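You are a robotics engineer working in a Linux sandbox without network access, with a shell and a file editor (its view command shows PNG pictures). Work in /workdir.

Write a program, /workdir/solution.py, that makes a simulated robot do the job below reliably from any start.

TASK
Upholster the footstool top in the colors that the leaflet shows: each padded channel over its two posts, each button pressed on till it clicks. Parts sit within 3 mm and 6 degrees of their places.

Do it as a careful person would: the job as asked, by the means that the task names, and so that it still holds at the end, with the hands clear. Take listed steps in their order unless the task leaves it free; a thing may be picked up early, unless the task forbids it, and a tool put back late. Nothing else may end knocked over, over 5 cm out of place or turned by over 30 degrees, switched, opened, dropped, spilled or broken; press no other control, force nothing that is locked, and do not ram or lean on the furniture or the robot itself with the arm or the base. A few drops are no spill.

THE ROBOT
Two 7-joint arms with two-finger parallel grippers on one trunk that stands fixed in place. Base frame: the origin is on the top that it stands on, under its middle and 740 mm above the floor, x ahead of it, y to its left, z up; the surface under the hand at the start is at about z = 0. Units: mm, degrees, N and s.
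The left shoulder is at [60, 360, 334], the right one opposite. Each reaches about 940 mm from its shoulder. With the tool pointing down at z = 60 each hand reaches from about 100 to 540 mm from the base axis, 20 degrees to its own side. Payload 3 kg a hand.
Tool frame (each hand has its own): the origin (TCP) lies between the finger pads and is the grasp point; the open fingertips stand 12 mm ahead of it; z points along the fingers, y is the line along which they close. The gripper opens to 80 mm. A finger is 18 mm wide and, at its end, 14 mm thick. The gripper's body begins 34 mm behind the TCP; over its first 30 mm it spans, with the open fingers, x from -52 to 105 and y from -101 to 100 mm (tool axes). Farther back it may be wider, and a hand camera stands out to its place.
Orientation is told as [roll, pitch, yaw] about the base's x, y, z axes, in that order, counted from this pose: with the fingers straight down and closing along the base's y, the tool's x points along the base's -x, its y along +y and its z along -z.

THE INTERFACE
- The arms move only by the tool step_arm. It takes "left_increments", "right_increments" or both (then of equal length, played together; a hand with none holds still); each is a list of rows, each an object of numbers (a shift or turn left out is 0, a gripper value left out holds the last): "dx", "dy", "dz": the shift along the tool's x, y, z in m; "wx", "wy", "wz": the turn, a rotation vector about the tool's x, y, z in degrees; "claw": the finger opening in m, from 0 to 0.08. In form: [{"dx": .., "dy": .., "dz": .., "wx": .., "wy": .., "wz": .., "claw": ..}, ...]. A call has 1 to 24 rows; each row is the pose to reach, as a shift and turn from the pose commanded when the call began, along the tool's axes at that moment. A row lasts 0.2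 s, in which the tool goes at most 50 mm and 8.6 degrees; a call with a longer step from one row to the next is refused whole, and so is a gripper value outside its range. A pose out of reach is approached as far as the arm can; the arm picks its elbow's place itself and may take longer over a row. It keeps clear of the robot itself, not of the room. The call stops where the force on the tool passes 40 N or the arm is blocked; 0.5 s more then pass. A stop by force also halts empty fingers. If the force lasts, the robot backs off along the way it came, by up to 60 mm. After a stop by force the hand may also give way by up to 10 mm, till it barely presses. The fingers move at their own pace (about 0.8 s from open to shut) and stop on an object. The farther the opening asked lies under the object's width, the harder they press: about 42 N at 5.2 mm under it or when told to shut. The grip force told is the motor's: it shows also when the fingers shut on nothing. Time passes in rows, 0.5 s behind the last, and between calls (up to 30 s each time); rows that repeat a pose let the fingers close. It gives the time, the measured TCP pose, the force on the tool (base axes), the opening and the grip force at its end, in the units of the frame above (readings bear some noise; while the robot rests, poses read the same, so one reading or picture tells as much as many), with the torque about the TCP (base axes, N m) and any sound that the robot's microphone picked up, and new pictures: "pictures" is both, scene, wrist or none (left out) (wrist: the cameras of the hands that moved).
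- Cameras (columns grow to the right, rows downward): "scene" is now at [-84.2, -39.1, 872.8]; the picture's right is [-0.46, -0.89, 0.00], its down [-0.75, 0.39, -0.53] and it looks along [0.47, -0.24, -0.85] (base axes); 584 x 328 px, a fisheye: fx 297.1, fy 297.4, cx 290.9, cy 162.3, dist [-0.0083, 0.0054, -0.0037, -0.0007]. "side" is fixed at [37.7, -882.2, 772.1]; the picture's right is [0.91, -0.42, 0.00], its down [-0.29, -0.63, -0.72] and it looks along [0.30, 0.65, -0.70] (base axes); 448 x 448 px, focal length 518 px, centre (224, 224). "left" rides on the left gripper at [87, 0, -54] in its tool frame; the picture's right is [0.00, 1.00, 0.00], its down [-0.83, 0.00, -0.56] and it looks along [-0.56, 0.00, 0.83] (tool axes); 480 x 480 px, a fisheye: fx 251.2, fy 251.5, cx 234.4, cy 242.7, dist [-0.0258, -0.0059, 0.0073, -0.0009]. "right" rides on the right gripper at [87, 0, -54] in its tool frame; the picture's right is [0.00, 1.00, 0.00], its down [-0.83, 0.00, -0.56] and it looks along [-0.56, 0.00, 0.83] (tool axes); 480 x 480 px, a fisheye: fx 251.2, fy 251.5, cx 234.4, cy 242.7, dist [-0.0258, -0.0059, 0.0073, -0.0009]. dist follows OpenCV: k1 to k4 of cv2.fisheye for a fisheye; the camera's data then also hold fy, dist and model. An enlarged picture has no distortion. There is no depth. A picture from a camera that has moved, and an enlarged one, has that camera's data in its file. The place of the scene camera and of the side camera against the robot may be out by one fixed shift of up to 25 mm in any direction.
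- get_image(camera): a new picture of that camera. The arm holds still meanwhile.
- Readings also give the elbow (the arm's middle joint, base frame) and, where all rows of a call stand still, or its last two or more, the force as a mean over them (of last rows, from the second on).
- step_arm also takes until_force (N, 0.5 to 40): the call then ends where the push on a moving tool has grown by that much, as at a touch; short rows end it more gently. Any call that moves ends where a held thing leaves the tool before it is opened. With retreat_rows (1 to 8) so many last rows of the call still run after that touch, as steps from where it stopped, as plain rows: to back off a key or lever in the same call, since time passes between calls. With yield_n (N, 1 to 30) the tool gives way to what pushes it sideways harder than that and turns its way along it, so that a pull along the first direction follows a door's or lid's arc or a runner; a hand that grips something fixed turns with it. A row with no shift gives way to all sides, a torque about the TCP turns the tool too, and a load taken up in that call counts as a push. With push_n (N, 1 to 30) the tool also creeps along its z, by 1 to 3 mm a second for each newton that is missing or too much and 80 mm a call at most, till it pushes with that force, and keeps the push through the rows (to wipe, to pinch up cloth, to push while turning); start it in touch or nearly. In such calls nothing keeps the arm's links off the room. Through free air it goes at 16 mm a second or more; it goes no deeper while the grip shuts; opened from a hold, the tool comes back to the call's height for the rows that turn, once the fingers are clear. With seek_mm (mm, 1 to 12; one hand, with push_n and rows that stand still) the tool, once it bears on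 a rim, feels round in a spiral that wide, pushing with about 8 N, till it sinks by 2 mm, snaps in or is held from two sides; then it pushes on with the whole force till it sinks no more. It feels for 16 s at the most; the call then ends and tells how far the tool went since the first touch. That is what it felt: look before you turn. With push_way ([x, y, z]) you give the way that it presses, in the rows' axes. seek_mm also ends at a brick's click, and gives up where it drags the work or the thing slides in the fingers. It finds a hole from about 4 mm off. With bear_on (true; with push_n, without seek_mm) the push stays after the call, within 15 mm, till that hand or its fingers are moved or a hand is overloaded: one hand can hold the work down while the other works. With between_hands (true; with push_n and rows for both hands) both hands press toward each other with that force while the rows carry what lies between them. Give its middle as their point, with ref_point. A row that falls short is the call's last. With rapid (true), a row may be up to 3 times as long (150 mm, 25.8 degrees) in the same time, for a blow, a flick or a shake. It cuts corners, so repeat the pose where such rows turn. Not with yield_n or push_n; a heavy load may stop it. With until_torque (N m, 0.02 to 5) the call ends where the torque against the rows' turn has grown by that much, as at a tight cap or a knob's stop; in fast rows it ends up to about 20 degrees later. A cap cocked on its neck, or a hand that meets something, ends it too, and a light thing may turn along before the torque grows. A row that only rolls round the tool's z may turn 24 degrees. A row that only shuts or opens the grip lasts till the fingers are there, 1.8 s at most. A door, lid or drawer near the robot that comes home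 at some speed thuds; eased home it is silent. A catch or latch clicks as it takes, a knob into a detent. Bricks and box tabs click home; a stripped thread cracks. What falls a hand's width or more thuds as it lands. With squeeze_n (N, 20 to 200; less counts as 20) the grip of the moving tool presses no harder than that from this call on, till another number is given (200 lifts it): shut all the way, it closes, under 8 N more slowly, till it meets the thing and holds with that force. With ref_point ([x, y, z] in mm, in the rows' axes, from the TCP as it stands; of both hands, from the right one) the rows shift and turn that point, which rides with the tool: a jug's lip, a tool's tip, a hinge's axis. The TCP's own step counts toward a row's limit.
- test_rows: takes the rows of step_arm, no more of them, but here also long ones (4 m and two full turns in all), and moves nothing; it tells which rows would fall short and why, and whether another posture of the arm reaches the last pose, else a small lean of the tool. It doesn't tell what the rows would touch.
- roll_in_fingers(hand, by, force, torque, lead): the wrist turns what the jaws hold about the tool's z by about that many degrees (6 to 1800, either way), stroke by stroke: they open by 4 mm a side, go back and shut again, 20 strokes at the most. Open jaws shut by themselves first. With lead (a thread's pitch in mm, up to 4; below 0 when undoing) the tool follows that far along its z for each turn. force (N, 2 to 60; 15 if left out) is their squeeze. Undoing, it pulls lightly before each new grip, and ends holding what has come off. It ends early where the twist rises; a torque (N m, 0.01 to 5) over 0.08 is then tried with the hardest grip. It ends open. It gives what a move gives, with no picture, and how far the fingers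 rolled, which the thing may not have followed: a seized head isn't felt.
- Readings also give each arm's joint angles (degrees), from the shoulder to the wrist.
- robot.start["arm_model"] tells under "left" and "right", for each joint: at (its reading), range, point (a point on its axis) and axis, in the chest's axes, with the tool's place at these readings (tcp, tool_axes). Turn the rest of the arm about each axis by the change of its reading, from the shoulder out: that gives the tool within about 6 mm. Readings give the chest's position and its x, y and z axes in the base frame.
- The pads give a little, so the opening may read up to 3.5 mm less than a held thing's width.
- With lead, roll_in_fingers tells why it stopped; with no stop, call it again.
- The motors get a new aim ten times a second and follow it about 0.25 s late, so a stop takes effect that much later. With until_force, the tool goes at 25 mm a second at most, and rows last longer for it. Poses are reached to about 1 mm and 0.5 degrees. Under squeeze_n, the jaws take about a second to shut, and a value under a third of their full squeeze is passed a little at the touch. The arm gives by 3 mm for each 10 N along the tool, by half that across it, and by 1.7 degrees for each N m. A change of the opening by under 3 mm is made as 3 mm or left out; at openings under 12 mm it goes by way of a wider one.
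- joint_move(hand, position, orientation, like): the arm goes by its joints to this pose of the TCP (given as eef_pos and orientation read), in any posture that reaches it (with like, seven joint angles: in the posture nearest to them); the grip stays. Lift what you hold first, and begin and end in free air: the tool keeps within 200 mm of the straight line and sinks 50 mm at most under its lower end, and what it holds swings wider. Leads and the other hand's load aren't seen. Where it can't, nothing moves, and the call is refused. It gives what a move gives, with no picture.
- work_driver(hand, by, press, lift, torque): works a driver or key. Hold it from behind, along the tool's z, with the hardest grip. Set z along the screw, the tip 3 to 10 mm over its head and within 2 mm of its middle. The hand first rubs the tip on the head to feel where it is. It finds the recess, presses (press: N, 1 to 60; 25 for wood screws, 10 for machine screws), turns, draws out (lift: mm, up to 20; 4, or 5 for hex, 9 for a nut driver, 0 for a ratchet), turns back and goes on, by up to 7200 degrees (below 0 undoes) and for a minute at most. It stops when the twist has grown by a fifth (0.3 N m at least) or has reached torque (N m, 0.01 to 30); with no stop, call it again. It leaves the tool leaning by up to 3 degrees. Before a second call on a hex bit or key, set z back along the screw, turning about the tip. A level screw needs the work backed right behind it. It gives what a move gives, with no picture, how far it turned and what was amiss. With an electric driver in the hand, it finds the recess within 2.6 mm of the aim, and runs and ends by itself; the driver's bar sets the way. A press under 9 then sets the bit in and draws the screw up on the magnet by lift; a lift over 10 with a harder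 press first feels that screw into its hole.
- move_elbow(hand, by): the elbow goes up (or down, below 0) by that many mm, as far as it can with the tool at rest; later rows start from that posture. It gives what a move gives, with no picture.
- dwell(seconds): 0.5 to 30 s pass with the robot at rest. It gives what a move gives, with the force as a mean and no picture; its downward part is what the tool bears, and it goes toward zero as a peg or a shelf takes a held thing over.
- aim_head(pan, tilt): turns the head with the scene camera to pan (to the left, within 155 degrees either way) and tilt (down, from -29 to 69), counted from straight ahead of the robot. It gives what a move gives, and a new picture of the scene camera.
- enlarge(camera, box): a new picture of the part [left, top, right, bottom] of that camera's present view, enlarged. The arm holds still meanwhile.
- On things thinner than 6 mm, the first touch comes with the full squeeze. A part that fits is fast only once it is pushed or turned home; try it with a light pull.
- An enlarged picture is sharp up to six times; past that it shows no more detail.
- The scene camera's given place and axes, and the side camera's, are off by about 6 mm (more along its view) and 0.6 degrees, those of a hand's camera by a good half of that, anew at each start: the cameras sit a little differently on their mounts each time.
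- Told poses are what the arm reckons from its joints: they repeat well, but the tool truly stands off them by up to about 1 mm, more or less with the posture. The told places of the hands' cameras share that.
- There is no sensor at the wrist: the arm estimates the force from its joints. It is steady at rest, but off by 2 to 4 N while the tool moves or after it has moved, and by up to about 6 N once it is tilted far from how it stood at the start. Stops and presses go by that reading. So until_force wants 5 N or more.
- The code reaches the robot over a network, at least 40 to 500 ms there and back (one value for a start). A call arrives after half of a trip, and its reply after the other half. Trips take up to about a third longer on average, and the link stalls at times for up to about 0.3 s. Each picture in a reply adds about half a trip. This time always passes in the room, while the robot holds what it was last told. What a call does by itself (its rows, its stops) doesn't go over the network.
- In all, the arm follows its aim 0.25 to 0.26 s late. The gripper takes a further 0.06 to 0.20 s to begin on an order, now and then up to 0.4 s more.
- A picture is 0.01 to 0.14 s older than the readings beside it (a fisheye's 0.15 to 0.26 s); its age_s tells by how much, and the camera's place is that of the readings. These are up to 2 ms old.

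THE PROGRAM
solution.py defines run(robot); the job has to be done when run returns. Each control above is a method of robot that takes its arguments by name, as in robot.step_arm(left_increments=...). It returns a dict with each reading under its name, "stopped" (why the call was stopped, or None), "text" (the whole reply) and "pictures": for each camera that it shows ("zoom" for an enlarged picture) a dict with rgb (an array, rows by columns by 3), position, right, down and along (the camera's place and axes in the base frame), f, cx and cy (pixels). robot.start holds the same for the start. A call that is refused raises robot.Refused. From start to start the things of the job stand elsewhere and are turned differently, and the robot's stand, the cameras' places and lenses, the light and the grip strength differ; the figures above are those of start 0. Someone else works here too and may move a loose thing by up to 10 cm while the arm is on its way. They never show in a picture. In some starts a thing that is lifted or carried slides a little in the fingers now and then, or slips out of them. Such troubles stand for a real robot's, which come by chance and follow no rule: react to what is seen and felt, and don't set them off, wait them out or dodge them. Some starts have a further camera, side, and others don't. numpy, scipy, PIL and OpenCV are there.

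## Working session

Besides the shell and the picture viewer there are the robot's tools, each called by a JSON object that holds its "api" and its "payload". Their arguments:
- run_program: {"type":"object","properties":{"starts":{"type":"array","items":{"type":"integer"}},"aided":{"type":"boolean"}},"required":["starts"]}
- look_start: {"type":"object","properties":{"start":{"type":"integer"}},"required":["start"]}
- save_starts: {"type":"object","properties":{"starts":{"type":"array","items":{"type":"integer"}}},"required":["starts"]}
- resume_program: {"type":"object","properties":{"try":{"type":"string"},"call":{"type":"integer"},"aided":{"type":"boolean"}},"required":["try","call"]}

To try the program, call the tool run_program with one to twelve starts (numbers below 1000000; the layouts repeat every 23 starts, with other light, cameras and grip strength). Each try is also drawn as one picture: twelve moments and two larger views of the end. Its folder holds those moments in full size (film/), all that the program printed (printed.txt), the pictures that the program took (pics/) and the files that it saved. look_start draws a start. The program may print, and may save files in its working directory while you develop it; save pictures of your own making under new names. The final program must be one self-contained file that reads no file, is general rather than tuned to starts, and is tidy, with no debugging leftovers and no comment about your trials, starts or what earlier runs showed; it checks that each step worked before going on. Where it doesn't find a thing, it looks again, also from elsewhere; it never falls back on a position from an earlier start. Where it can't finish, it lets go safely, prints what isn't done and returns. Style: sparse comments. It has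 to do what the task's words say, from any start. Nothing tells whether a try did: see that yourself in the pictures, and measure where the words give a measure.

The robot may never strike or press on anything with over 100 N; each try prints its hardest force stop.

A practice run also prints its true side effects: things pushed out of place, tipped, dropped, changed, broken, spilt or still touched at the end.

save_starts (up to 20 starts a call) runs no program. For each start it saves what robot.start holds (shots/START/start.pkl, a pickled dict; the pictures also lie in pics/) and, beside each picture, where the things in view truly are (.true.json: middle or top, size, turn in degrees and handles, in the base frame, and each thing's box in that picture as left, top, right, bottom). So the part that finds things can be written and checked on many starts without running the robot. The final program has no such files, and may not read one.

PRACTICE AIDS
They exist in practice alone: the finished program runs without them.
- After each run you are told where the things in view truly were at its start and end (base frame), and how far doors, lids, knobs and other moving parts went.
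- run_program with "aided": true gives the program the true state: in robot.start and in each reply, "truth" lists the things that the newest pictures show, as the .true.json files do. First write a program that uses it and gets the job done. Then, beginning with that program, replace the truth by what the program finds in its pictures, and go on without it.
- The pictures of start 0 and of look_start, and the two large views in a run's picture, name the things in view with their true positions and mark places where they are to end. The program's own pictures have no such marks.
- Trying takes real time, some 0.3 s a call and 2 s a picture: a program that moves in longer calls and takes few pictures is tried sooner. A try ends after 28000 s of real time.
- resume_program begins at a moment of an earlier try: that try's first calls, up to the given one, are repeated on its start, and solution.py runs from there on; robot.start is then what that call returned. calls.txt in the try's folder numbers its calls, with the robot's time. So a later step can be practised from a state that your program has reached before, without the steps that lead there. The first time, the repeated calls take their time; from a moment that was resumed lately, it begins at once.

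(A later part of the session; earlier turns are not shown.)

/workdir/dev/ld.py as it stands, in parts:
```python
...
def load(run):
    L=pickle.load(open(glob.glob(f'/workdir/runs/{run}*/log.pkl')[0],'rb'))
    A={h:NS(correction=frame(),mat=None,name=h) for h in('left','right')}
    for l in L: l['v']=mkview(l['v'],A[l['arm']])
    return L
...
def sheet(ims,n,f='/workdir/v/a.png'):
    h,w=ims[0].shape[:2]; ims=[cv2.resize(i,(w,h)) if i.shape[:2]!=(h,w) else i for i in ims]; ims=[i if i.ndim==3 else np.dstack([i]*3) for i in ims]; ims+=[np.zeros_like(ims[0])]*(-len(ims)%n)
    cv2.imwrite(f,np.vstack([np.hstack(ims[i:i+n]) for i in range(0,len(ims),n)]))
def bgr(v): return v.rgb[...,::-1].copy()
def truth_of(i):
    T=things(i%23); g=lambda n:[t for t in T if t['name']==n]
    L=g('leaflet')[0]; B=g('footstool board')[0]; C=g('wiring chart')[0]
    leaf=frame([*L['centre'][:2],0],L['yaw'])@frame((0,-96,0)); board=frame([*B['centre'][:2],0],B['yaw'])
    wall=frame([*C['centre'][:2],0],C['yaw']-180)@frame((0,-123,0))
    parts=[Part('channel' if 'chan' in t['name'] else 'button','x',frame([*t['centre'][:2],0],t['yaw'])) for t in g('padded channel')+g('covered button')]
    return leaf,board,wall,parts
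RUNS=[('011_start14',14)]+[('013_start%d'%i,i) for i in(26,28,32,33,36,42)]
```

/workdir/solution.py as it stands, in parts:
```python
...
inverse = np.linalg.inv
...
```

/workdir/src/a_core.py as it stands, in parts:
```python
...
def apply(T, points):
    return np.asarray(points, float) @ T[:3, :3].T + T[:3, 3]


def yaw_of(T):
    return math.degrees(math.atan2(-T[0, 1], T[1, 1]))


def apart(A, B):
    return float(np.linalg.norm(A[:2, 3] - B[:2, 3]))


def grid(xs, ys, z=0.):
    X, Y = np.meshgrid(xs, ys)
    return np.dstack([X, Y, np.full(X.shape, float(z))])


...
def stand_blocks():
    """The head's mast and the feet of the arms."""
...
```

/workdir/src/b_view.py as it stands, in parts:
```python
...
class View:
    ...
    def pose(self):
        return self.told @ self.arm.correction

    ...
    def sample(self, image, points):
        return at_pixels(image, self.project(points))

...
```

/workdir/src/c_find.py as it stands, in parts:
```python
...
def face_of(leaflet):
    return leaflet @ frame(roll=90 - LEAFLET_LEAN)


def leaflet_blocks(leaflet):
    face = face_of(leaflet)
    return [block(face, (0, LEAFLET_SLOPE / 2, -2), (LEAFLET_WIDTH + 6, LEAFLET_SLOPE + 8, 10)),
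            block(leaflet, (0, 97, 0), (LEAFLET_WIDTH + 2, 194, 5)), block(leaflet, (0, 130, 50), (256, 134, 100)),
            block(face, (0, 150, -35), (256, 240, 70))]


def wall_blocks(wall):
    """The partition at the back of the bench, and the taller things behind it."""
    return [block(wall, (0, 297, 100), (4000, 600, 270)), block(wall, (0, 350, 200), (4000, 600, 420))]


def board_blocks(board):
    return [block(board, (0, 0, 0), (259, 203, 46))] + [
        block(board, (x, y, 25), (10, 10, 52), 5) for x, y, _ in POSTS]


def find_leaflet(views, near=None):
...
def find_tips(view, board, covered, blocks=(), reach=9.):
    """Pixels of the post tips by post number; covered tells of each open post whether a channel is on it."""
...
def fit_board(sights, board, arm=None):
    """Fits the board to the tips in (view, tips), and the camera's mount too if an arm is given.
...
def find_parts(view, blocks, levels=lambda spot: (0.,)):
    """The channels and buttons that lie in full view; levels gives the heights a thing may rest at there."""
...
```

```bash
cd /workdir && cat dev/ld.py dev/truth.py dev/t1.py dev/p1.py dev/p2.py dev/collect5.py; ls runs runs/013_start26; cat runs/013_start26/calls.txt | head -30
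```

```text
import sys,pickle,glob,time; sys.path.insert(0,'/workdir/dev')
for f in sorted(glob.glob('/workdir/src/[a-y]_*.py')): exec(compile(open(f).read(),f,'exec'))
from truth import things
from types import SimpleNamespace as NS
def mkview(d,arm):
    v=View.__new__(View); v.__dict__.update({k:x for k,x in d.items() if k not in('pose','clear','logs','chroma')}); v.arm=arm; v.maps={}; return v
def load(run):
    L=pickle.load(open(glob.glob(f'/workdir/runs/{run}*/log.pkl')[0],'rb'))
    A={h:NS(correction=frame(),mat=None,name=h) for h in('left','right')}
    for l in L: l['v']=mkview(l['v'],A[l['arm']])
    return L
def line(im,v,P,col=(0,0,255),k=1,n=12):
    P=np.asarray(P,float); P=np.vstack([np.linspace(a,b,n) for a,b in zip(P,P[1:])])
    cv2.polylines(im,[np.round(((v.project(P)+.5)*k-.5)*16).astype(np.int32)],False,col,1,cv2.LINE_AA,4)
def sheet(ims,n,f='/workdir/v/a.png'):
    h,w=ims[0].shape[:2]; ims=[cv2.resize(i,(w,h)) if i.shape[:2]!=(h,w) else i for i in ims]; ims=[i if i.ndim==3 else np.dstack([i]*3) for i in ims]; ims+=[np.zeros_like(ims[0])]*(-len(ims)%n)
    cv2.imwrite(f,np.vstack([np.hstack(ims[i:i+n]) for i in range(0,len(ims),n)]))
def bgr(v): return v.rgb[...,::-1].copy()
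def truth_of(i):
    T=things(i%23); g=lambda n:[t for t in T if t['name']==n]
    L=g('leaflet')[0]; B=g('footstool board')[0]; C=g('wiring chart')[0]
    leaf=frame([*L['centre'][:2],0],L['yaw'])@frame((0,-96,0)); board=frame([*B['centre'][:2],0],B['yaw'])
    wall=frame([*C['centre'][:2],0],C['yaw']-180)@frame((0,-123,0))
    parts=[Part('channel' if 'chan' in t['name'] else 'button','x',frame([*t['centre'][:2],0],t['yaw'])) for t in g('padded channel')+g('covered button')]
    return leaf,board,wall,parts
RUNS=[('011_start14',14)]+[('013_start%d'%i,i) for i in(26,28,32,33,36,42)]
import json,glob,numpy as np
def things(i):
    T={}
    for f in glob.glob(f'/workdir/shots/{i}/pics/*.true.json'):
        for t in json.load(open(f))['things']: T[(t['name'],tuple(t['centre']))]=t
    return list(T.values())
exec(open('/workdir/dev/ld.py').read())
def err(A,B,mod=360): 
    D=inverse(B)@A; return '(%.1f %.1f %.1f°)'%(D[0,3],D[1,3],(yaw_of(D)+mod/2)%mod-mod/2)
for run,i in RUNS[1:]:
    leaf,board,wall,parts=truth_of(i); L=load(run); g=lambda *t:[l['v'] for l in L if l['tag'] in t]
    t0=time.time(); lf,s=find_leaflet(g('over')); t1=time.time()
    b,sb=search([(v,board_terms([None]*4)) for v in g('over')],(np.arange(100,620,14),np.arange(-400,400,14),np.arange(0,360,10))); t2=time.time()
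    print(i,'leaf',err(lf,leaf),round(s,2),'board',err(b,board),round(sb,2),'t',round(t1-t0,1),round(t2-t1,1))
    V=g('cal'); a=V[0].arm
    b,sb=search([(v,board_terms([None]*4)) for v in V],[np.arange(-12,13,6)]*2+[np.arange(-4,5,2)],b)
    for it in range(2):
        S=[(v,find_tips(v,b,dict.fromkeys(range(8),False))) for v in V]; b,e=fit_board(S,b,a)
    print('  cal',err(b,board),len(e),np.round(np.percentile(e,[50,90,100]),2),np.round(a.correction[:3,3],1),np.round(Rotation.from_matrix(a.correction[:3,:3]).as_rotvec(degrees=True),2))
    V=[v for v in g('over','survey','panel','cal') if v.arm is a]
    lf,s=find_leaflet([v for v in V if apply(inverse(face_of(lf)),v.eye)[2]>100],lf); w,sw=find_wall(V,lf); print('  leaf',err(lf,leaf),round(s,2),'wall',err(w,wall),round(sw,2))
import sys,pickle,time; sys.path.insert(0,'/workdir/dev')
exec(open('/workdir/src/a_core.py').read())
from truth import things
def world(i):
    T=things(i); g=lambda n:[t for t in T if t['name']==n]
    L=g('leaflet')[0]; B=g('footstool board')[0]; C=g('wiring chart')[0]
    leaf=frame([*L['centre'][:2],0],L['yaw'])@frame((0,-96,0))
    board=frame([*B['centre'][:2],0],B['yaw'])
    wall=frame([*C['centre'][:2],0],C['yaw']-180)@frame((0,-110,0))
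    parts=[Part('channel' if 'chan' in t['name'] else 'button','x',frame([*t['centre'][:2],0],t['yaw'])) for t in g('padded channel')+g('covered button')]
    blocks=stand_blocks()+[block(leaf@frame(roll=90-LEAFLET_LEAN),(0,148,-25),(432,310,62)),block(leaf,(0,130,60),(432,140,120)),block(wall,(0,200,100),(4000,420,230)),block(wall,(0,260,200),(4000,400,410)),block(board,(0,0,11),(259,203,24)),block(board,(0,0,29),(224,172,58))]
    return leaf,board,parts,blocks
if __name__=='__main__':
  for i in range(23):
    st=pickle.load(open(f'/workdir/shots/{i}/start.pkl','rb')); arms=[Arm(h,st) for h in('left','right')]
    leaf,board,parts,blocks=world(i); t0=time.time(); out=[]
    def space(a,bl,op):
        o=arms[1-arms.index(a)]; c,r=o.balls(PARKED[None],80); return Space(a,bl,(c[0],r),op)
    pl=[]
    for a in arms:
        w=0
        for x in SLOTS:
            r=space(a,blocks[:-1],60).postures([tool(apply(board,(x,0,46)),yaw_of(board)+s) for s in(90,-90)],10,60)
            w=max(w,r[0][0] if r else 99)
        pl.append(round(float(w),1))
    for p in parts:
        bl=blocks+[o.block() for o in parts if o is not p]; best=[]
        for a in arms:
            yaws=np.arange(0,360,15) if p.kind=='button' else yaw_of(p.pose)+np.array([90,-90])
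            res=None
            for lean in(0,-12,15,-20,25,35,45):
                r=space(a,bl,40 if p.kind=='button' else 61).postures([tool(p.pose[:3,3]+[0,0,GRIP_Z[p.kind]],y,lean) for y in yaws],6 if p.kind=='button' else 24,75)
                if r and (res is None or r[0][0]+abs(lean)/30<res[0]): res=(round(r[0][0]+abs(lean)/30,1),lean,a.name[0])
                if res and res[0]<1: break
            if res: best.append(res)
        best.sort()
        if not best or best[0][0]>1 or best[0][1]: out.append((p.kind[0],p.pose[:2,3].astype(int).tolist(),[(float(b[0]),*b[1:]) for b in best]))
    print(i,'place',pl,out,round(time.time()-t0,1))
exec(open('/workdir/dev/p1.py').read().split("if __name__")[0])
cases=[(2,679,-76),(3,118,-124),(3,94,-50),(6,4,84),(6,226,340),(6,640,-14),(7,-59,54),(8,99,-74),(9,530,156),(9,606,-433),(11,370,261),(13,314,336),(14,334,277),(16,97,-28),(17,-8,81),(18,313,227),(19,325,62),(21,325,291),(22,68,52)]
for i,x,y in cases:
    leaf,board,parts,blocks=world(i); p=[p for p in parts if abs(p.pose[0,3]-x)+abs(p.pose[1,3]-y)<3][0]
    bl=blocks+[o.block() for o in parts if o is not p]
    yaws=np.arange(0,360,5) if p.kind=='button' else yaw_of(p.pose)+np.array([90,-90]); res=[]
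    for lean in range(-25,51,5):
      for s in ((0,) if p.kind=='button' else (0,-25,25,-50,50)):
        for yw in yaws:
          for side in(1,-1):
            T=tool(apply(p.pose,[0,s,GRIP_Z[p.kind]]),yw,lean); c=apply(T,HAND_BALLS[:,:3]*[1,side,1]); d=np.c_[distances(bl,c),c[:,2]]-HAND_BALLS[:,3:]
            k=np.unravel_index(d.argmin(),d.shape); res.append((round(float(d.min()),1),lean,int(yw),s,side,int(k[0]),int(k[1])))
    res.sort(reverse=True); print(i,p.kind,x,y,'leaf',np.round(apply(inverse(leaf),p.pose[:3,3])[:2]),res[:2],[r for r in res if r[1]==0][0])

import pickle,time
def run(robot):
    rig=Rig(robot); L=[]
    T={t['name']:t for t in robot.start['truth']}; Lf=T['leaflet']
    leaf=frame([*Lf['centre'][:2],0],Lf['yaw'])@frame((0,-96,0))
    solid=[block(leaf@frame(roll=90-LEAFLET_LEAN),(0,148,-5),(420,297,10)),block(leaf,(0,270,100),(4000,20,200))]
    safe=stand_blocks()+[block(leaf,(0,100,130),(480,240,280)),block(leaf,(0,400,100),(4000,420,230)),block(leaf,(0,480,200),(900,400,420)),block(frame(),(400,0,0),(1600,1400,120))]
    def space(a): return Space(a,safe,rig.balls(rig.other(a)),80)
    def travel(a,q):
        r=space(a).route(rig.angles(a),q)
        if r is None: return
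        for n in r:
            for h in hops(a,rig.angles(a),n):
                d=dict(arm=a.name,a=rig.angles(a),q=h,other=rig.angles(rig.other(a)),t=rig.state['time']); L.append(d)
                try: rig.hop(a,h)
                except Trouble as e: d['no']=str(e); return
                d['got']=rig.angles(a); d['t']=rig.state['time']-d['t']; d['stop']=rig.state['stopped']
    for a in rig.arms:
        p=rig.pose(a); rig.move(a,shifted(p,(0,0,410-p[2,3])),step=40,hold=2)
    a,o=rig.arms; P=PARKED.copy(); P[0]=np.radians(-127); travel(o,P)
    B=T['footstool board']; board=frame([*B['centre'][:2],0],B['yaw']); s=1 if apply(board,(1,0,0))[1]<B['centre'][1] else -1
    for dy in(90,-90):
        r=space(a).postures([tool(apply(board,(0,0,110)),B['yaw']+dy)],20); travel(a,r[0][2])
        goal=tool(apply(board,(84*s,0,110)),B['yaw']+dy)
        for x in (84,100,115):
            goal=tool(apply(board,(x*s,0,95)),B['yaw']+dy)
            t=robot.test_rows(left_increments=rig.rows(a,[goal,shifted(goal,(0,0,-45))],25))['text']
            g=space(a).gaps(a.solve(rig.angles(a)[None],shifted(goal,(0,0,-20)))[0])[0]; c=apply(goal,HAND_BALLS[:,:3]*[1,-1,1]); g=(distances(stand_blocks()[6:10],c).min(1)-HAND_BALLS[:,3]).min()
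            print(dy,x,round(g,1),t[:260].replace('\n',' '))
runs:
003_start8
004_start20
005_start20
006_start20
007_start20
008_start20
009_start20
010_start20
011_start14
012_start7
013_start23
013_start26
013_start28
013_start29
013_start32
013_start33
013_start36
013_start42
014_start1
014_start20
015_start10

runs/013_start26:
calls.txt
film
film.png
log.pkl
pics
printed.txt
solution.py
1 1.7 s step_arm
2 3.2 s step_arm
3 3.6 s get_image
4 4.0 s get_image
5 7.6 s joint_move
6 9.8 s joint_move
7 11.1 s dwell
8 11.4 s get_image
9 15.1 s joint_move
10 18.5 s joint_move
11 19.8 s dwell
12 20.1 s get_image
13 23.1 s joint_move
14 25.9 s joint_move
15 27.1 s dwell
16 27.6 s get_image
17 30.0 s joint_move
18 32.4 s joint_move
19 33.6 s dwell
20 33.9 s get_image
21 36.6 s joint_move
22 38.0 s dwell
23 38.3 s get_image
24 41.1 s joint_move
25 43.8 s joint_move
26 45.0 s dwell
27 45.4 s get_image
28 47.2 s joint_move
29 48.5 s dwell
30 48.7 s get_image
```

View /workdir/start0/pics/000_scene.png

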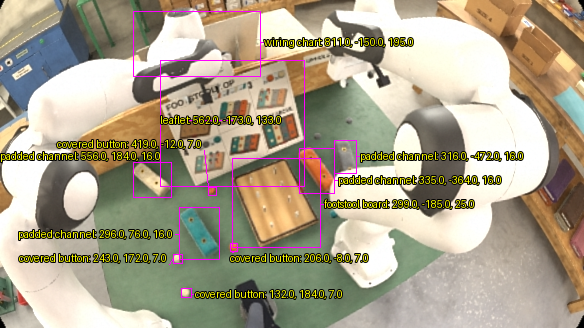

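View /workdir/start0/pics/000_side.png

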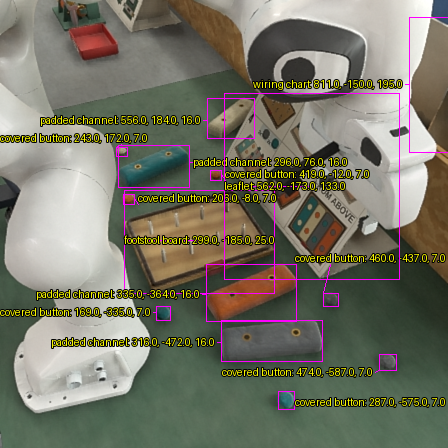

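```bash
cd /workdir && cat > dev/t2.py <<'EOF'
exec(open('/workdir/dev/ld.py').read())
def err(A,B,mod=360): 
    D=inverse(B)@A; return (round(D[0,3],1),round(D[1,3],1),round((yaw_of(D)+mod/2)%mod-mod/2,1))
def prep(run,i):
    leaf,board,wall,parts=truth_of(i); L=load(run); g=lambda *t:[l['v'] for l in L if l['tag'] in t]
    for v in g('over'): v.chroma
    V=g('cal')
    if V:
        a=V[0].arm; b=board
        for it in range(2):
            S=[(v,find_tips(v,b,dict.fromkeys(range(8),False))) for v in V]; b,e=fit_board(S,b,a)
    return leaf,board,wall,parts,L,g
if __name__=='__main__':
  for run,i in RUNS:
    leaf,board,wall,parts,L,g=prep(run,i)
    blocks=stand_blocks()+leaflet_blocks(leaf)+wall_blocks(wall)+board_blocks(board)
    seen={k:[] for k in range(len(parts))}; false=[]; t0=time.time(); n=0
    for l in L:
        if l['tag'] in('panelzoom',): continue
        n+=1
        for p in find_parts(l['v'],blocks):
            d=[apart(p.pose,t.pose) if t.kind==p.kind else 1e3 for t in parts]; k=int(np.argmin(d))
            if d[k]<25: seen[k].append((l['tag'][0]+l['arm'][0],p.colour[0],round(d[k]),round(p.score,1)))
            else: false.append((l['tag'],str(p),np.round(p.pose[:2,3]).tolist(),round(p.score,2)))
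    print(i,'views',n,round((time.time()-t0)/n,2),'s/view')
    for k,t in enumerate(parts): print('  ',t.kind[0],t.pose[:2,3].astype(int),' '.join('%s:%s%d/%.1f'%s for s in seen[k]))
    print('  false',false)
EOF
python3 dev/t2.py 2>&1 | cut -c1-260
```

```text
14 views 11 0.23 s/view
   c [175  16] sl:t6/0.6 sl:t4/0.4 sl:t3/0.4 sr:t7/0.2 sr:t3/0.4
   c [135  81] 
   c [ 274 -383] sl:g2/0.7 sr:g2/0.7 sr:g3/0.7 sr:g4/0.3
   c [ 650 -239] 
   b [ 54 144] sl:c5/0.3
   b [334 277] 
   b [203 187] 
   b [  6 213] 
   b [ 557 -353] fl:t7/0.5 fr:t3/0.5 sl:t3/0.2 sl:t9/0.6 sr:t3/0.4 sr:t2/0.3 pr:t2/0.5 sr:t3/0.9
   b [ 419 -425] fl:t9/0.5 fr:t4/0.8 sl:t6/0.7 sr:t1/0.7 sr:t1/0.7 sr:t3/0.4
   b [ 445 -355] fl:g9/0.5 fr:g5/0.8 sl:g4/0.1 sl:g3/0.1 sl:g6/0.7 sr:g3/0.7 sr:g1/0.7 sr:g9/0.3 sr:g4/0.6
   b [ 589 -443] fl:g8/0.2 fr:g2/0.6 sl:g13/0.3 sr:g5/0.4 sr:g3/0.4
  false [('first', 'cream button', [795.0, -252.0], np.float64(0.12)), ('first', 'grey button', [342.0, -380.0], np.float64(0.21)), ('survey', 'grey button', [71.0, -286.0], np.float64(0.16)), ('survey', 'grey button', [635.0, -450.0], np.float64(0.17))]
26 views 15 0.2 s/view
   c [ 118 -124] ol:t9/0.4 sl:t2/0.5 cl:t1/0.6 sr:t2/0.6
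   c [217 160] ol:c3/0.7 sl:c1/0.8 sl:c1/0.8 sr:c3/0.4
   c [ 543 -286] fl:g1/0.6 fr:g2/0.7 ol:g1/0.4 pl:g3/0.5 cl:g3/0.5 sr:g3/0.7 cr:g2/1.1 cr:g2/1.8
   c [ 464 -234] fl:o1/0.6 fr:o2/0.5 pl:o1/0.9 cl:o1/0.9 sr:o1/0.7 cr:o2/1.3 cr:o3/1.0
   b [  0 213] sl:c4/0.5 sl:c2/0.5 sr:c3/0.2
   b [264 315] ol:c2/0.4 sl:c3/0.8 sl:c1/0.9 pl:c4/0.2 cl:c4/0.2 sr:c5/0.2
   b [166 227] ol:o1/0.3 sl:o3/0.7 sl:o1/0.8
   b [ 94 -50] ol:o2/0.8 cl:o2/0.6 sr:o1/0.3
   b [ 538 -421] fl:t3/0.4 fr:t1/0.8 ol:t3/0.2 cl:t5/0.2 sr:t1/0.8 cr:t0/1.8 cr:t3/0.5
   b [ 340 -339] fr:t3/0.8 ol:t3/0.6 sl:t1/0.2 cl:t3/0.8 cl:t2/0.9 cl:t2/1.0 sr:t3/0.8 sr:t2/0.8 cr:t3/1.8
   b [ 757 -287] fl:g4/0.4 fr:g1/0.3 cl:g18/0.1 pl:g6/0.4 cl:g6/0.4 sr:g1/0.4 cr:g10/0.3 cr:g5/0.6
   b [ 666 -329] fl:g4/0.3 fr:g0/0.5 ol:g6/0.1 pl:g5/0.6 cl:g5/0.5 sr:g1/0.6 cr:g4/0.6 cr:g3/1.1 cr:g10/0.1
  false [('survey', 'grey button', [73.0, -280.0], np.float64(0.08))]
28 views 17 0.18 s/view
   c [520 241] fl:t3/0.6 ol:t1/0.4 sl:t4/0.6 cl:t2/1.4
   c [265  66] ol:c3/0.5 sl:c6/0.8 sl:c6/0.7 cl:c2/1.8 sr:c8/0.6
   c [ 281 -551] fr:g5/0.8 sr:g6/0.8 sr:g15/0.3 cr:g7/0.8
   c [ 358 -338] pl:o2/0.9 sr:o7/0.7
   b [357 186] ol:c1/0.5 sl:c5/0.8 sl:c4/0.8 cl:c5/0.3 cl:c1/1.0 cl:c4/1.2 sr:c12/0.5
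   b [416 268] fl:c5/0.2 ol:c1/0.2 sl:c5/0.8 sl:c3/0.7 cl:c9/0.2 cl:c1/1.2 cl:c0/2.1 sr:c13/0.3
   b [135 263] sl:o3/0.5 sl:o3/0.8 cl:o2/0.4
   b [ 181 -163] ol:o4/0.7 cl:o2/1.0 cl:o2/1.2 sr:o6/0.2 sr:o9/0.7 cr:o8/0.3 cr:o5/1.7
   b [ 567 -474] fl:t8/0.1 fr:t8/0.7 ol:t12/0.1 pl:t7/0.5 sr:t9/0.8
   b [ 478 -437] fl:t8/0.4 fr:t8/0.8 ol:t9/0.2 pl:t5/0.8 sr:t8/0.8 cr:t7/0.7 cr:t7/0.6
   b [ 275 -416] fr:g6/0.9 ol:g12/0.2 sl:g11/0.1 sr:g6/0.9 sr:g9/0.7 cr:g6/2.1 cr:g3/1.5 cr:g7/0.3
   b [  44 -239] sr:g8/0.6 cr:g6/0.9
  false [('cal', 'grey button', [480.0, 275.0], np.float64(0.14)), ('panel', 'teal button', [509.0, 198.0], np.float64(0.12)), ('panel', 'teal button', [482.0, 165.0], np.float64(0.11))]
32 views 17 0.24 s/view
   c [306  61] ol:t2/0.7 sl:t1/0.7 sl:t2/0.6 cl:t7/0.3 cl:t8/0.3 cl:t6/0.6 cl:t1/1.4 sr:t10/0.1 sr:t3/0.6
   c [530 156] fl:c5/0.6 ol:c3/0.4 sl:c0/0.6 cl:c5/0.5
   c [ 258 -454] fr:g3/0.8 sr:g3/0.7 sr:g3/0.6
   c [ 339 -344] pl:o1/1.0 sr:o3/0.7
   b [185 187] ol:c4/0.6 sl:c1/0.8 sl:c2/0.9 cl:c10/0.3 cl:c0/2.1 sr:c2/0.4
   b [392 147] fl:c5/0.6 ol:c5/0.5 sl:c2/0.9 sl:c1/0.7 cl:c7/0.5 cl:c10/0.4 cl:c2/2.1 cl:c4/1.0 sr:c11/0.2 sr:c2/0.5
   b [402 243] fl:o5/0.2 ol:o5/0.2 sl:o2/0.9 sl:o2/0.7 cl:o4/0.1 cl:o3/1.5 cl:o4/0.6
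   b [ 120 -113] ol:o3/0.8 cl:o2/0.6 sr:o2/0.5 cr:o1/1.8
   b [ 606 -433] fr:t3/0.5 pl:t2/0.5 sr:t3/0.7 cr:t0/0.5
   b [ 366 -601] fr:t2/0.8 pl:t1/0.7 sr:t3/0.7 cr:t1/1.8 cr:t3/1.2
   b [ 389 -458] fl:g1/0.4 fr:g3/0.8 ol:g0/0.3 pl:g2/1.0 sr:g4/0.9 sr:g5/0.7 cr:g3/1.5 cr:g1/2.1
   b [ 542 -499] fl:g2/0.3 fr:g2/0.7 ol:g3/0.1 cl:g10/0.2 pl:g4/0.6 sr:g2/0.8 cr:g7/0.9 cr:g4/0.8
  false [('over', 'grey button', [330.0, -461.0], np.float64(0.16)), ('survey', 'grey button', [72.0, -284.0], np.float64(0.08)), ('close', 'grey channel', [336.0, -489.0], np.float64(0.08)), ('close', 'grey button', [422.0, -753.0], np.float64(0.51))]
33 views 16 0.21 s/view
   c [207  52] ol:t1/0.7 sl:t2/0.7 sl:t3/0.6 cl:t2/0.7 cl:t1/1.4 sr:t5/0.5
   c [133 136] ol:c2/0.7 sl:c2/0.7 sl:c4/0.7 cl:c1/1.0 sr:c7/0.5
   c [ 577 -349] fl:g3/0.5 fr:g5/0.6 ol:g2/0.3 cl:g15/0.1 sr:g4/0.8
   c [ 383 -223] fr:o4/0.5 cl:o7/0.5 sr:o4/0.5 sr:o7/0.7
   b [187 316] ol:c3/0.4 sl:c2/0.7 sl:c1/0.8 pl:c6/0.2 cl:c5/0.4 sr:c10/0.2
   b [ 49 203] ol:c3/0.6 sl:c4/0.6 sl:c1/0.7 cl:c3/0.8 sr:c10/0.3
   b [290 253] ol:o3/0.3 sl:o2/0.8 sl:o1/0.9 cl:o2/0.5 cl:o2/0.5
   b [320  21] fl:o2/0.7 ol:o2/0.6 sl:o2/0.7 sl:o1/0.4 cl:o1/0.7 pl:o3/0.8 cl:o1/0.9 cl:o2/1.7 sr:o7/0.6 cr:o5/0.9
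   b [436 -86] fl:t2/0.8 fr:t6/0.4 ol:t2/0.6 sl:t3/0.7 sl:t0/0.4 cl:t0/0.7 cl:t1/0.6 pl:t3/1.1 cl:t2/0.5 cl:t2/0.9 sr:t5/0.5 sr:t7/0.8 cr:t15/0.2 cr:t5/1.8
   b [ 675 -206] fl:t1/0.5 fr:t8/0.3 ol:t2/0.2 pl:t3/0.7 cl:t2/0.1 sr:t7/0.5 cr:t6/1.0
   b [ 746 -274] fl:g3/0.3 fr:g10/0.2 pl:g4/0.5 sr:g8/0.4 cr:g5/2.1
   b [ 390 -487] fr:g7/0.8 ol:g2/0.2 cl:g7/0.2 cl:g5/0.2 sr:g6/0.9 sr:g5/0.6 cr:g17/0.2 cr:g5/2.1
  false [('survey', 'grey button', [75.0, -283.0], np.float64(0.09)), ('survey', 'grey button', [75.0, 286.0], np.float64(0.26)), ('panel', 'cream button', [195.0, 188.0], np.float64(0.17)), ('survey', 'grey button', [74.0, -284.0], np.float64(0.2))]
36 views 16 0.25 s/view
   c [198  47] ol:t1/0.8 sl:t2/0.7 sl:t1/0.6 cl:t3/0.6 cl:t1/1.5 sr:t4/0.4 cr:t12/0.2
   c [151 111] ol:c2/0.7 sl:c2/0.7 sl:c2/0.7 cl:c1/1.3 sr:c5/0.4
   c [ 481 -359] fl:g4/0.6 fr:g5/0.8 ol:g3/0.4 sr:g5/0.8 sr:g15/0.3
   c [ 455 -219] fl:o4/0.5 pl:o3/0.8 sr:o3/0.6 cr:o5/1.3
   b [314 336] sl:c1/0.8
   b [ 39 133] ol:c2/0.6 sl:c3/0.6 sl:c1/0.5 cl:c2/2.1 cl:c3/1.1 sr:c8/0.3
   b [ 62 202] ol:o3/0.4 sl:o3/0.5 sl:o2/0.7 cl:o2/2.1 cl:o2/0.7
   b [ 134 -211] ol:o1/0.7 cl:o1/0.7 sr:o3/0.5 cr:o4/1.7
   b [ 600 -372] fl:t1/0.4 fr:t3/0.7 ol:t1/0.2 cl:t3/0.3 cl:t5/0.2 sr:t1/0.8 cr:t4/0.8
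   b [621 -76] fl:t2/0.3 fr:t5/0.2 sr:t3/0.3 cr:t3/1.1 cr:t2/0.5
   b [ 585 -193] fl:g1/0.7 fr:g3/0.5 ol:g0/0.3 sl:g1/0.1 pl:g2/0.7 sr:g2/0.6 cr:g1/2.1 cr:g3/0.9
   b [ 235 -248] ol:g0/0.8 cl:g2/0.7 sr:g5/0.7 sr:g3/0.8 cr:g2/2.1
  false [('over', 'grey button', [125.0, 363.0], np.float64(0.12)), ('over', 'grey button', [75.0, 282.0], np.float64(0.19)), ('close', 'grey button', [74.0, 276.0], np.float64(0.3))]
42 views 16 0.24 s/view
   c [-76 145] sl:t0/0.4 sr:t7/0.2
   c [131  79] ol:c3/0.7 sl:c2/0.6 sl:c15/0.3 cl:c2/1.5 cl:c2/1.6 sr:c4/0.4
   c [ 496 -350] fl:g4/0.4 fr:g3/0.7 ol:g2/0.4 sr:g4/0.8 cr:g5/0.5 cr:g4/0.6
   c [ 478 -212] fl:o3/0.5 pl:o5/0.6 cr:o5/0.7
   b [325  62] fl:c3/0.8 ol:c4/0.7 sl:c1/0.9 sl:c2/0.7 cl:c2/1.4 cl:c7/0.5 pl:c2/0.8 sr:c4/0.3 sr:c3/0.7 cr:c8/0.2
   b [210 296] ol:c3/0.5 sl:c1/0.8 sl:c2/0.8 pl:c4/0.2 cl:c1/1.2 sr:c6/0.3
   b [212 202] ol:o2/0.4 sl:o1/0.8 sl:o2/0.8 cl:o1/0.4 pl:o2/0.2 cl:o0/1.8
   b [132 167] ol:o2/0.5 sl:o1/0.7 sl:o2/0.7 cl:o1/1.8 cl:o1/1.9
   b [ 453 -488] fr:t1/0.8 ol:t4/0.3 cl:t8/0.1 cl:t4/0.2 sr:t3/0.9 cr:t2/1.6 cr:t6/0.1
   b [ 756 -236] fl:t4/0.4 fr:t3/0.3 ol:t5/0.1 pl:t3/0.4 sr:t4/0.4 cr:t5/0.4 cr:t2/1.9
   b [ 574 -250] fl:g3/0.6 fr:g1/0.6 ol:g5/0.2 cl:g7/0.3 cl:g7/0.3 pl:g3/0.9 sr:g2/0.7 cr:g2/2.0 cr:g5/1.0
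   b [ 645 -380] fl:g4/0.3 fr:g2/0.6 ol:g7/0.1 cl:g18/0.1 sr:g3/0.7
  false [('survey', 'grey button', [73.0, -280.0], np.float64(0.1)), ('survey', 'grey button', [75.0, 282.0], np.float64(0.12))]
```

```bash
cd /workdir && cat > dev/v1.py <<'EOF'
exec(open('/workdir/dev/ld.py').read())
L=pickle.load(open('runs/007_start20/log.pkl','rb'))
print([(i,l.get('tag'),l['pic']['rgb'].shape if 'pic' in l else None) for i,l in enumerate(L)])
ims=[l['pic']['rgb'][...,::-1].copy() for l in L if 'pic' in l]
ims=[cv2.resize(i,(300,300)) for i in ims]
sheet(ims[:20],5)
ims=[]
for run,i in RUNS[1:]:
    ims+=[bgr(l['v']) for l in load(run) if l['tag']=='panelzoom']
sheet(ims,3,'v/b.png')
EOF
python3 dev/v1.py
```

```text
[(0, '', (480, 480, 3)), (1, '', (480, 480, 3)), (2, '', (480, 480, 3)), (3, '', (480, 480, 3)), (4, '', (480, 480, 3)), (5, '', (480, 480, 3)), (6, '', (480, 480, 3)), (7, '', (480, 480, 3)), (8, '', (480, 480, 3)), (9, '', (480, 480, 3)), (10, '', (480, 480, 3)), (11, '', (480, 480, 3)), (12, '', (480, 480, 3)), (13, '', (480, 480, 3)), (14, '', (480, 480, 3)), (15, '', (480, 480, 3)), (16, '', (480, 480, 3)), (17, '', (480, 480, 3)), (18, '', (480, 480, 3)), (19, '', (480, 480, 3)), (20, '', (480, 480, 3)), (21, '', (480, 480, 3))]
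```

View /workdir/v/a.png

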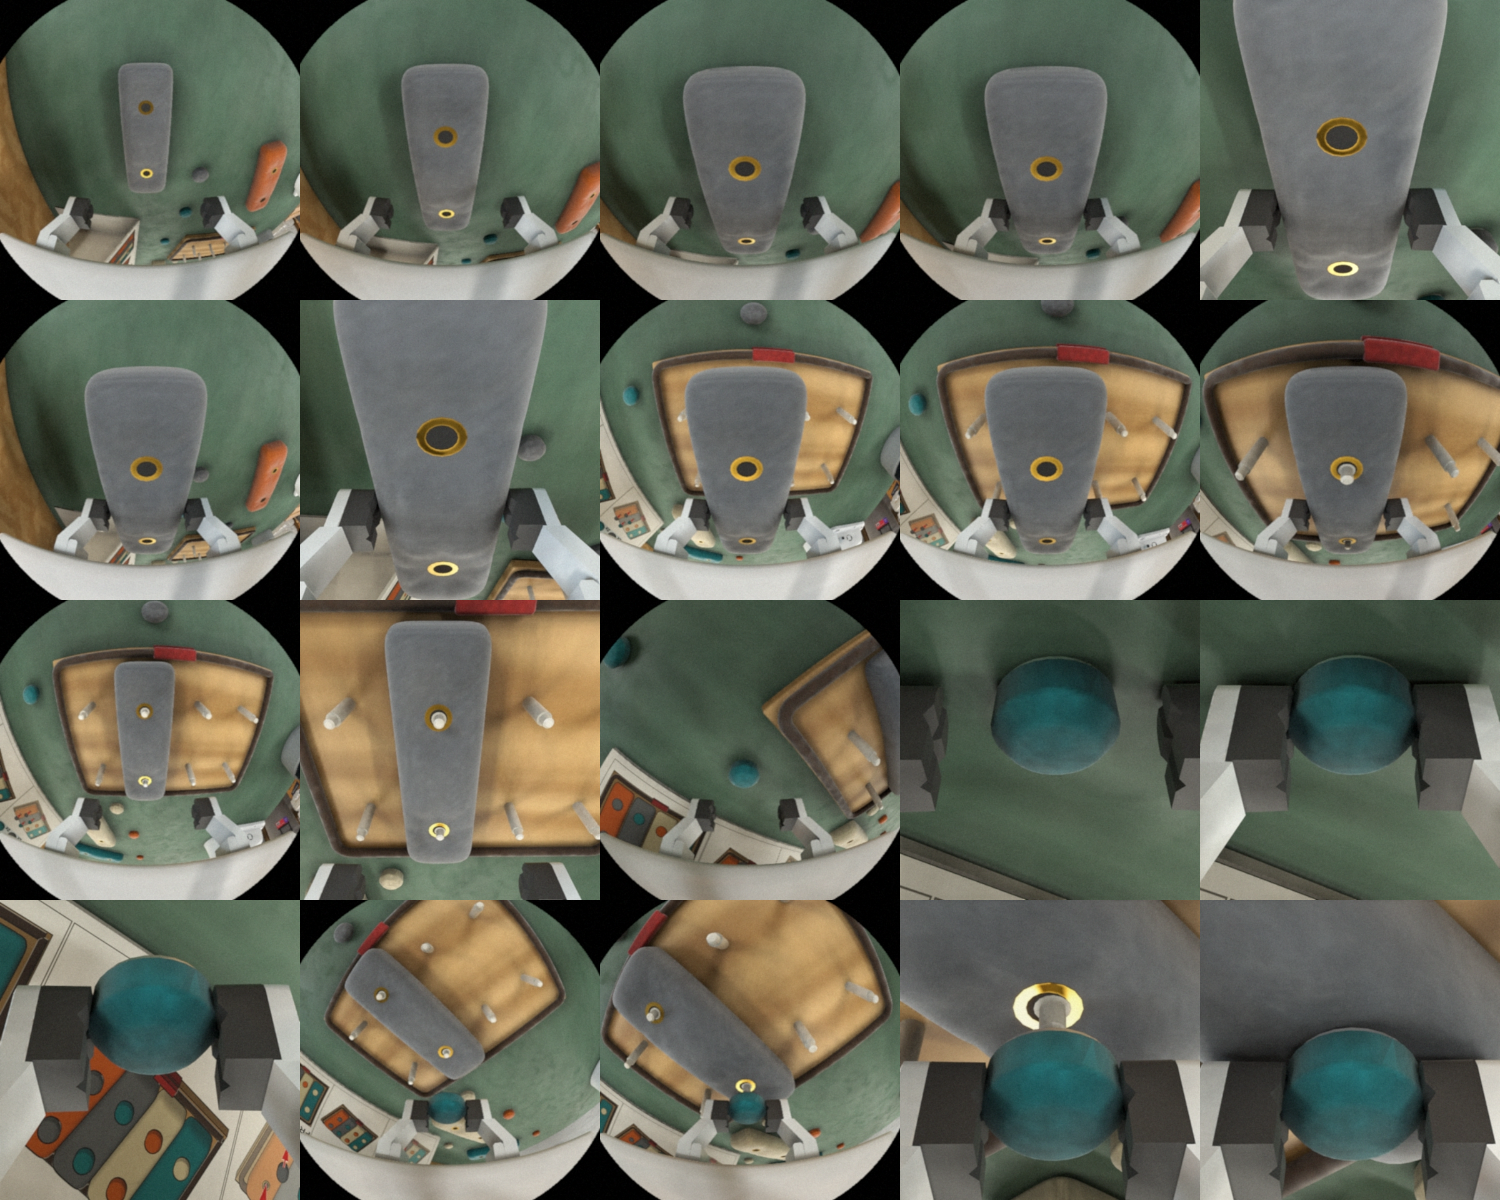

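View /workdir/v/b.png

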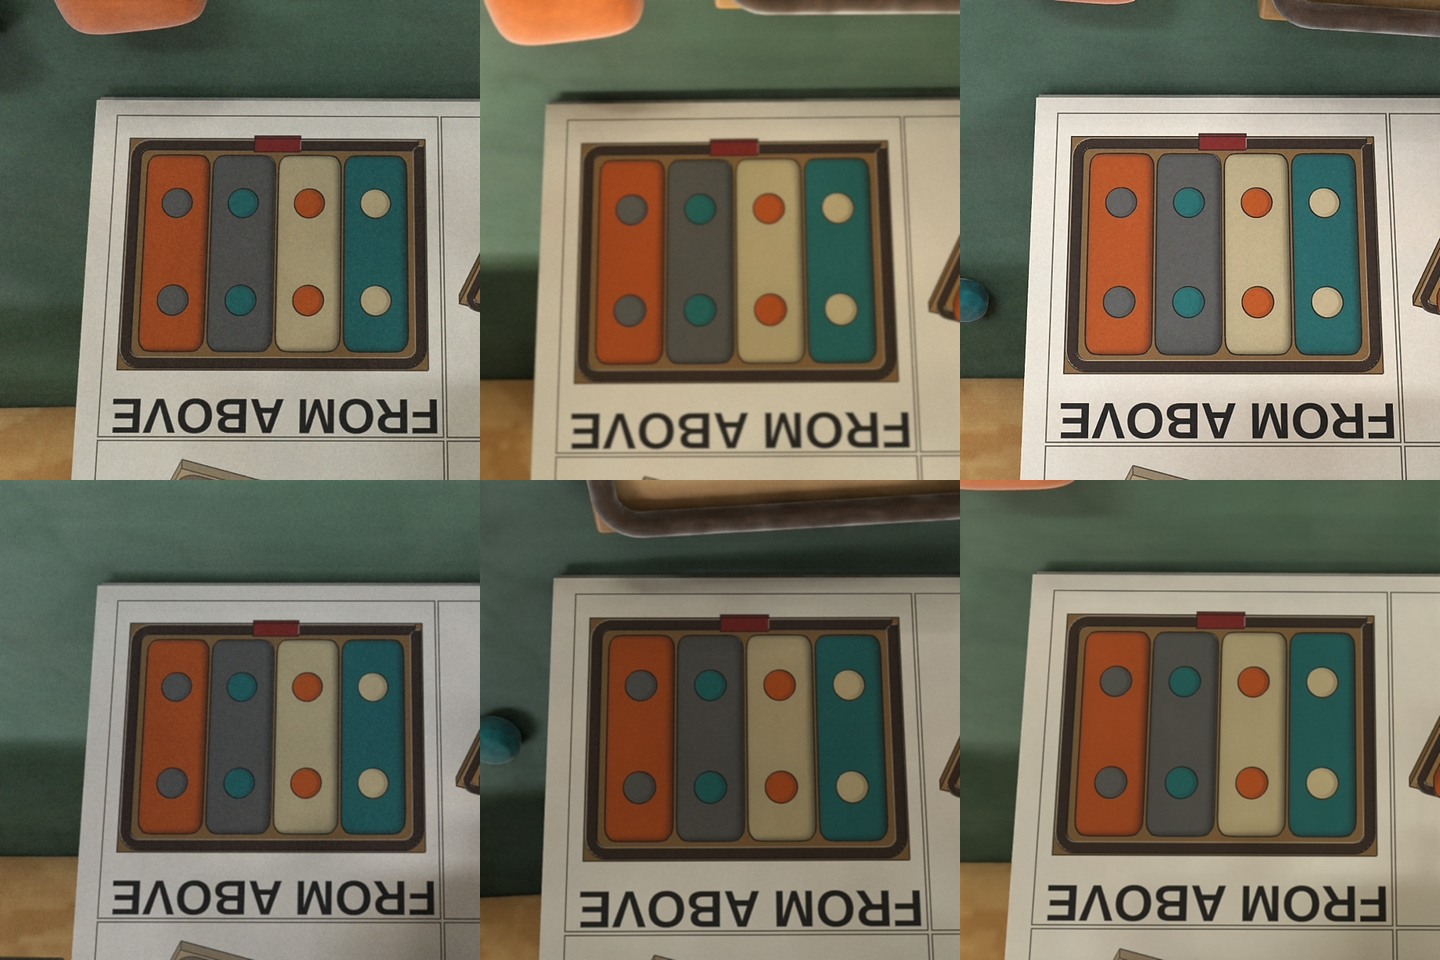

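```bash
cd /workdir && cat > dev/v2.py <<'EOF'
exec(open('/workdir/dev/t2.py').read().split("if __name__")[0])
ims=[]
for run,i in RUNS[1:]:
    leaf,board,wall,parts,L,g=prep(run,i)
    v=g('panelzoom')[0]; p=g('panel')[0]
    lf,s=find_leaflet([p]+g('over'),leaf)
    P=apply(face_of(lf),grid(np.arange(60,220,1/3),np.arange(130,-3,-1/3)))
    ims.append(v.sample(v.rgb,P)[...,::-1].copy())
    if i==26:
        P=apply(face_of(lf),grid(np.arange(-215,215,.4),np.arange(305,-5,-.4))); cv2.imwrite('v/b.png',p.sample(p.rgb,P)[...,::-1])
sheet(ims,3)
EOF
python3 dev/v2.py
```

```text
(no output)
```

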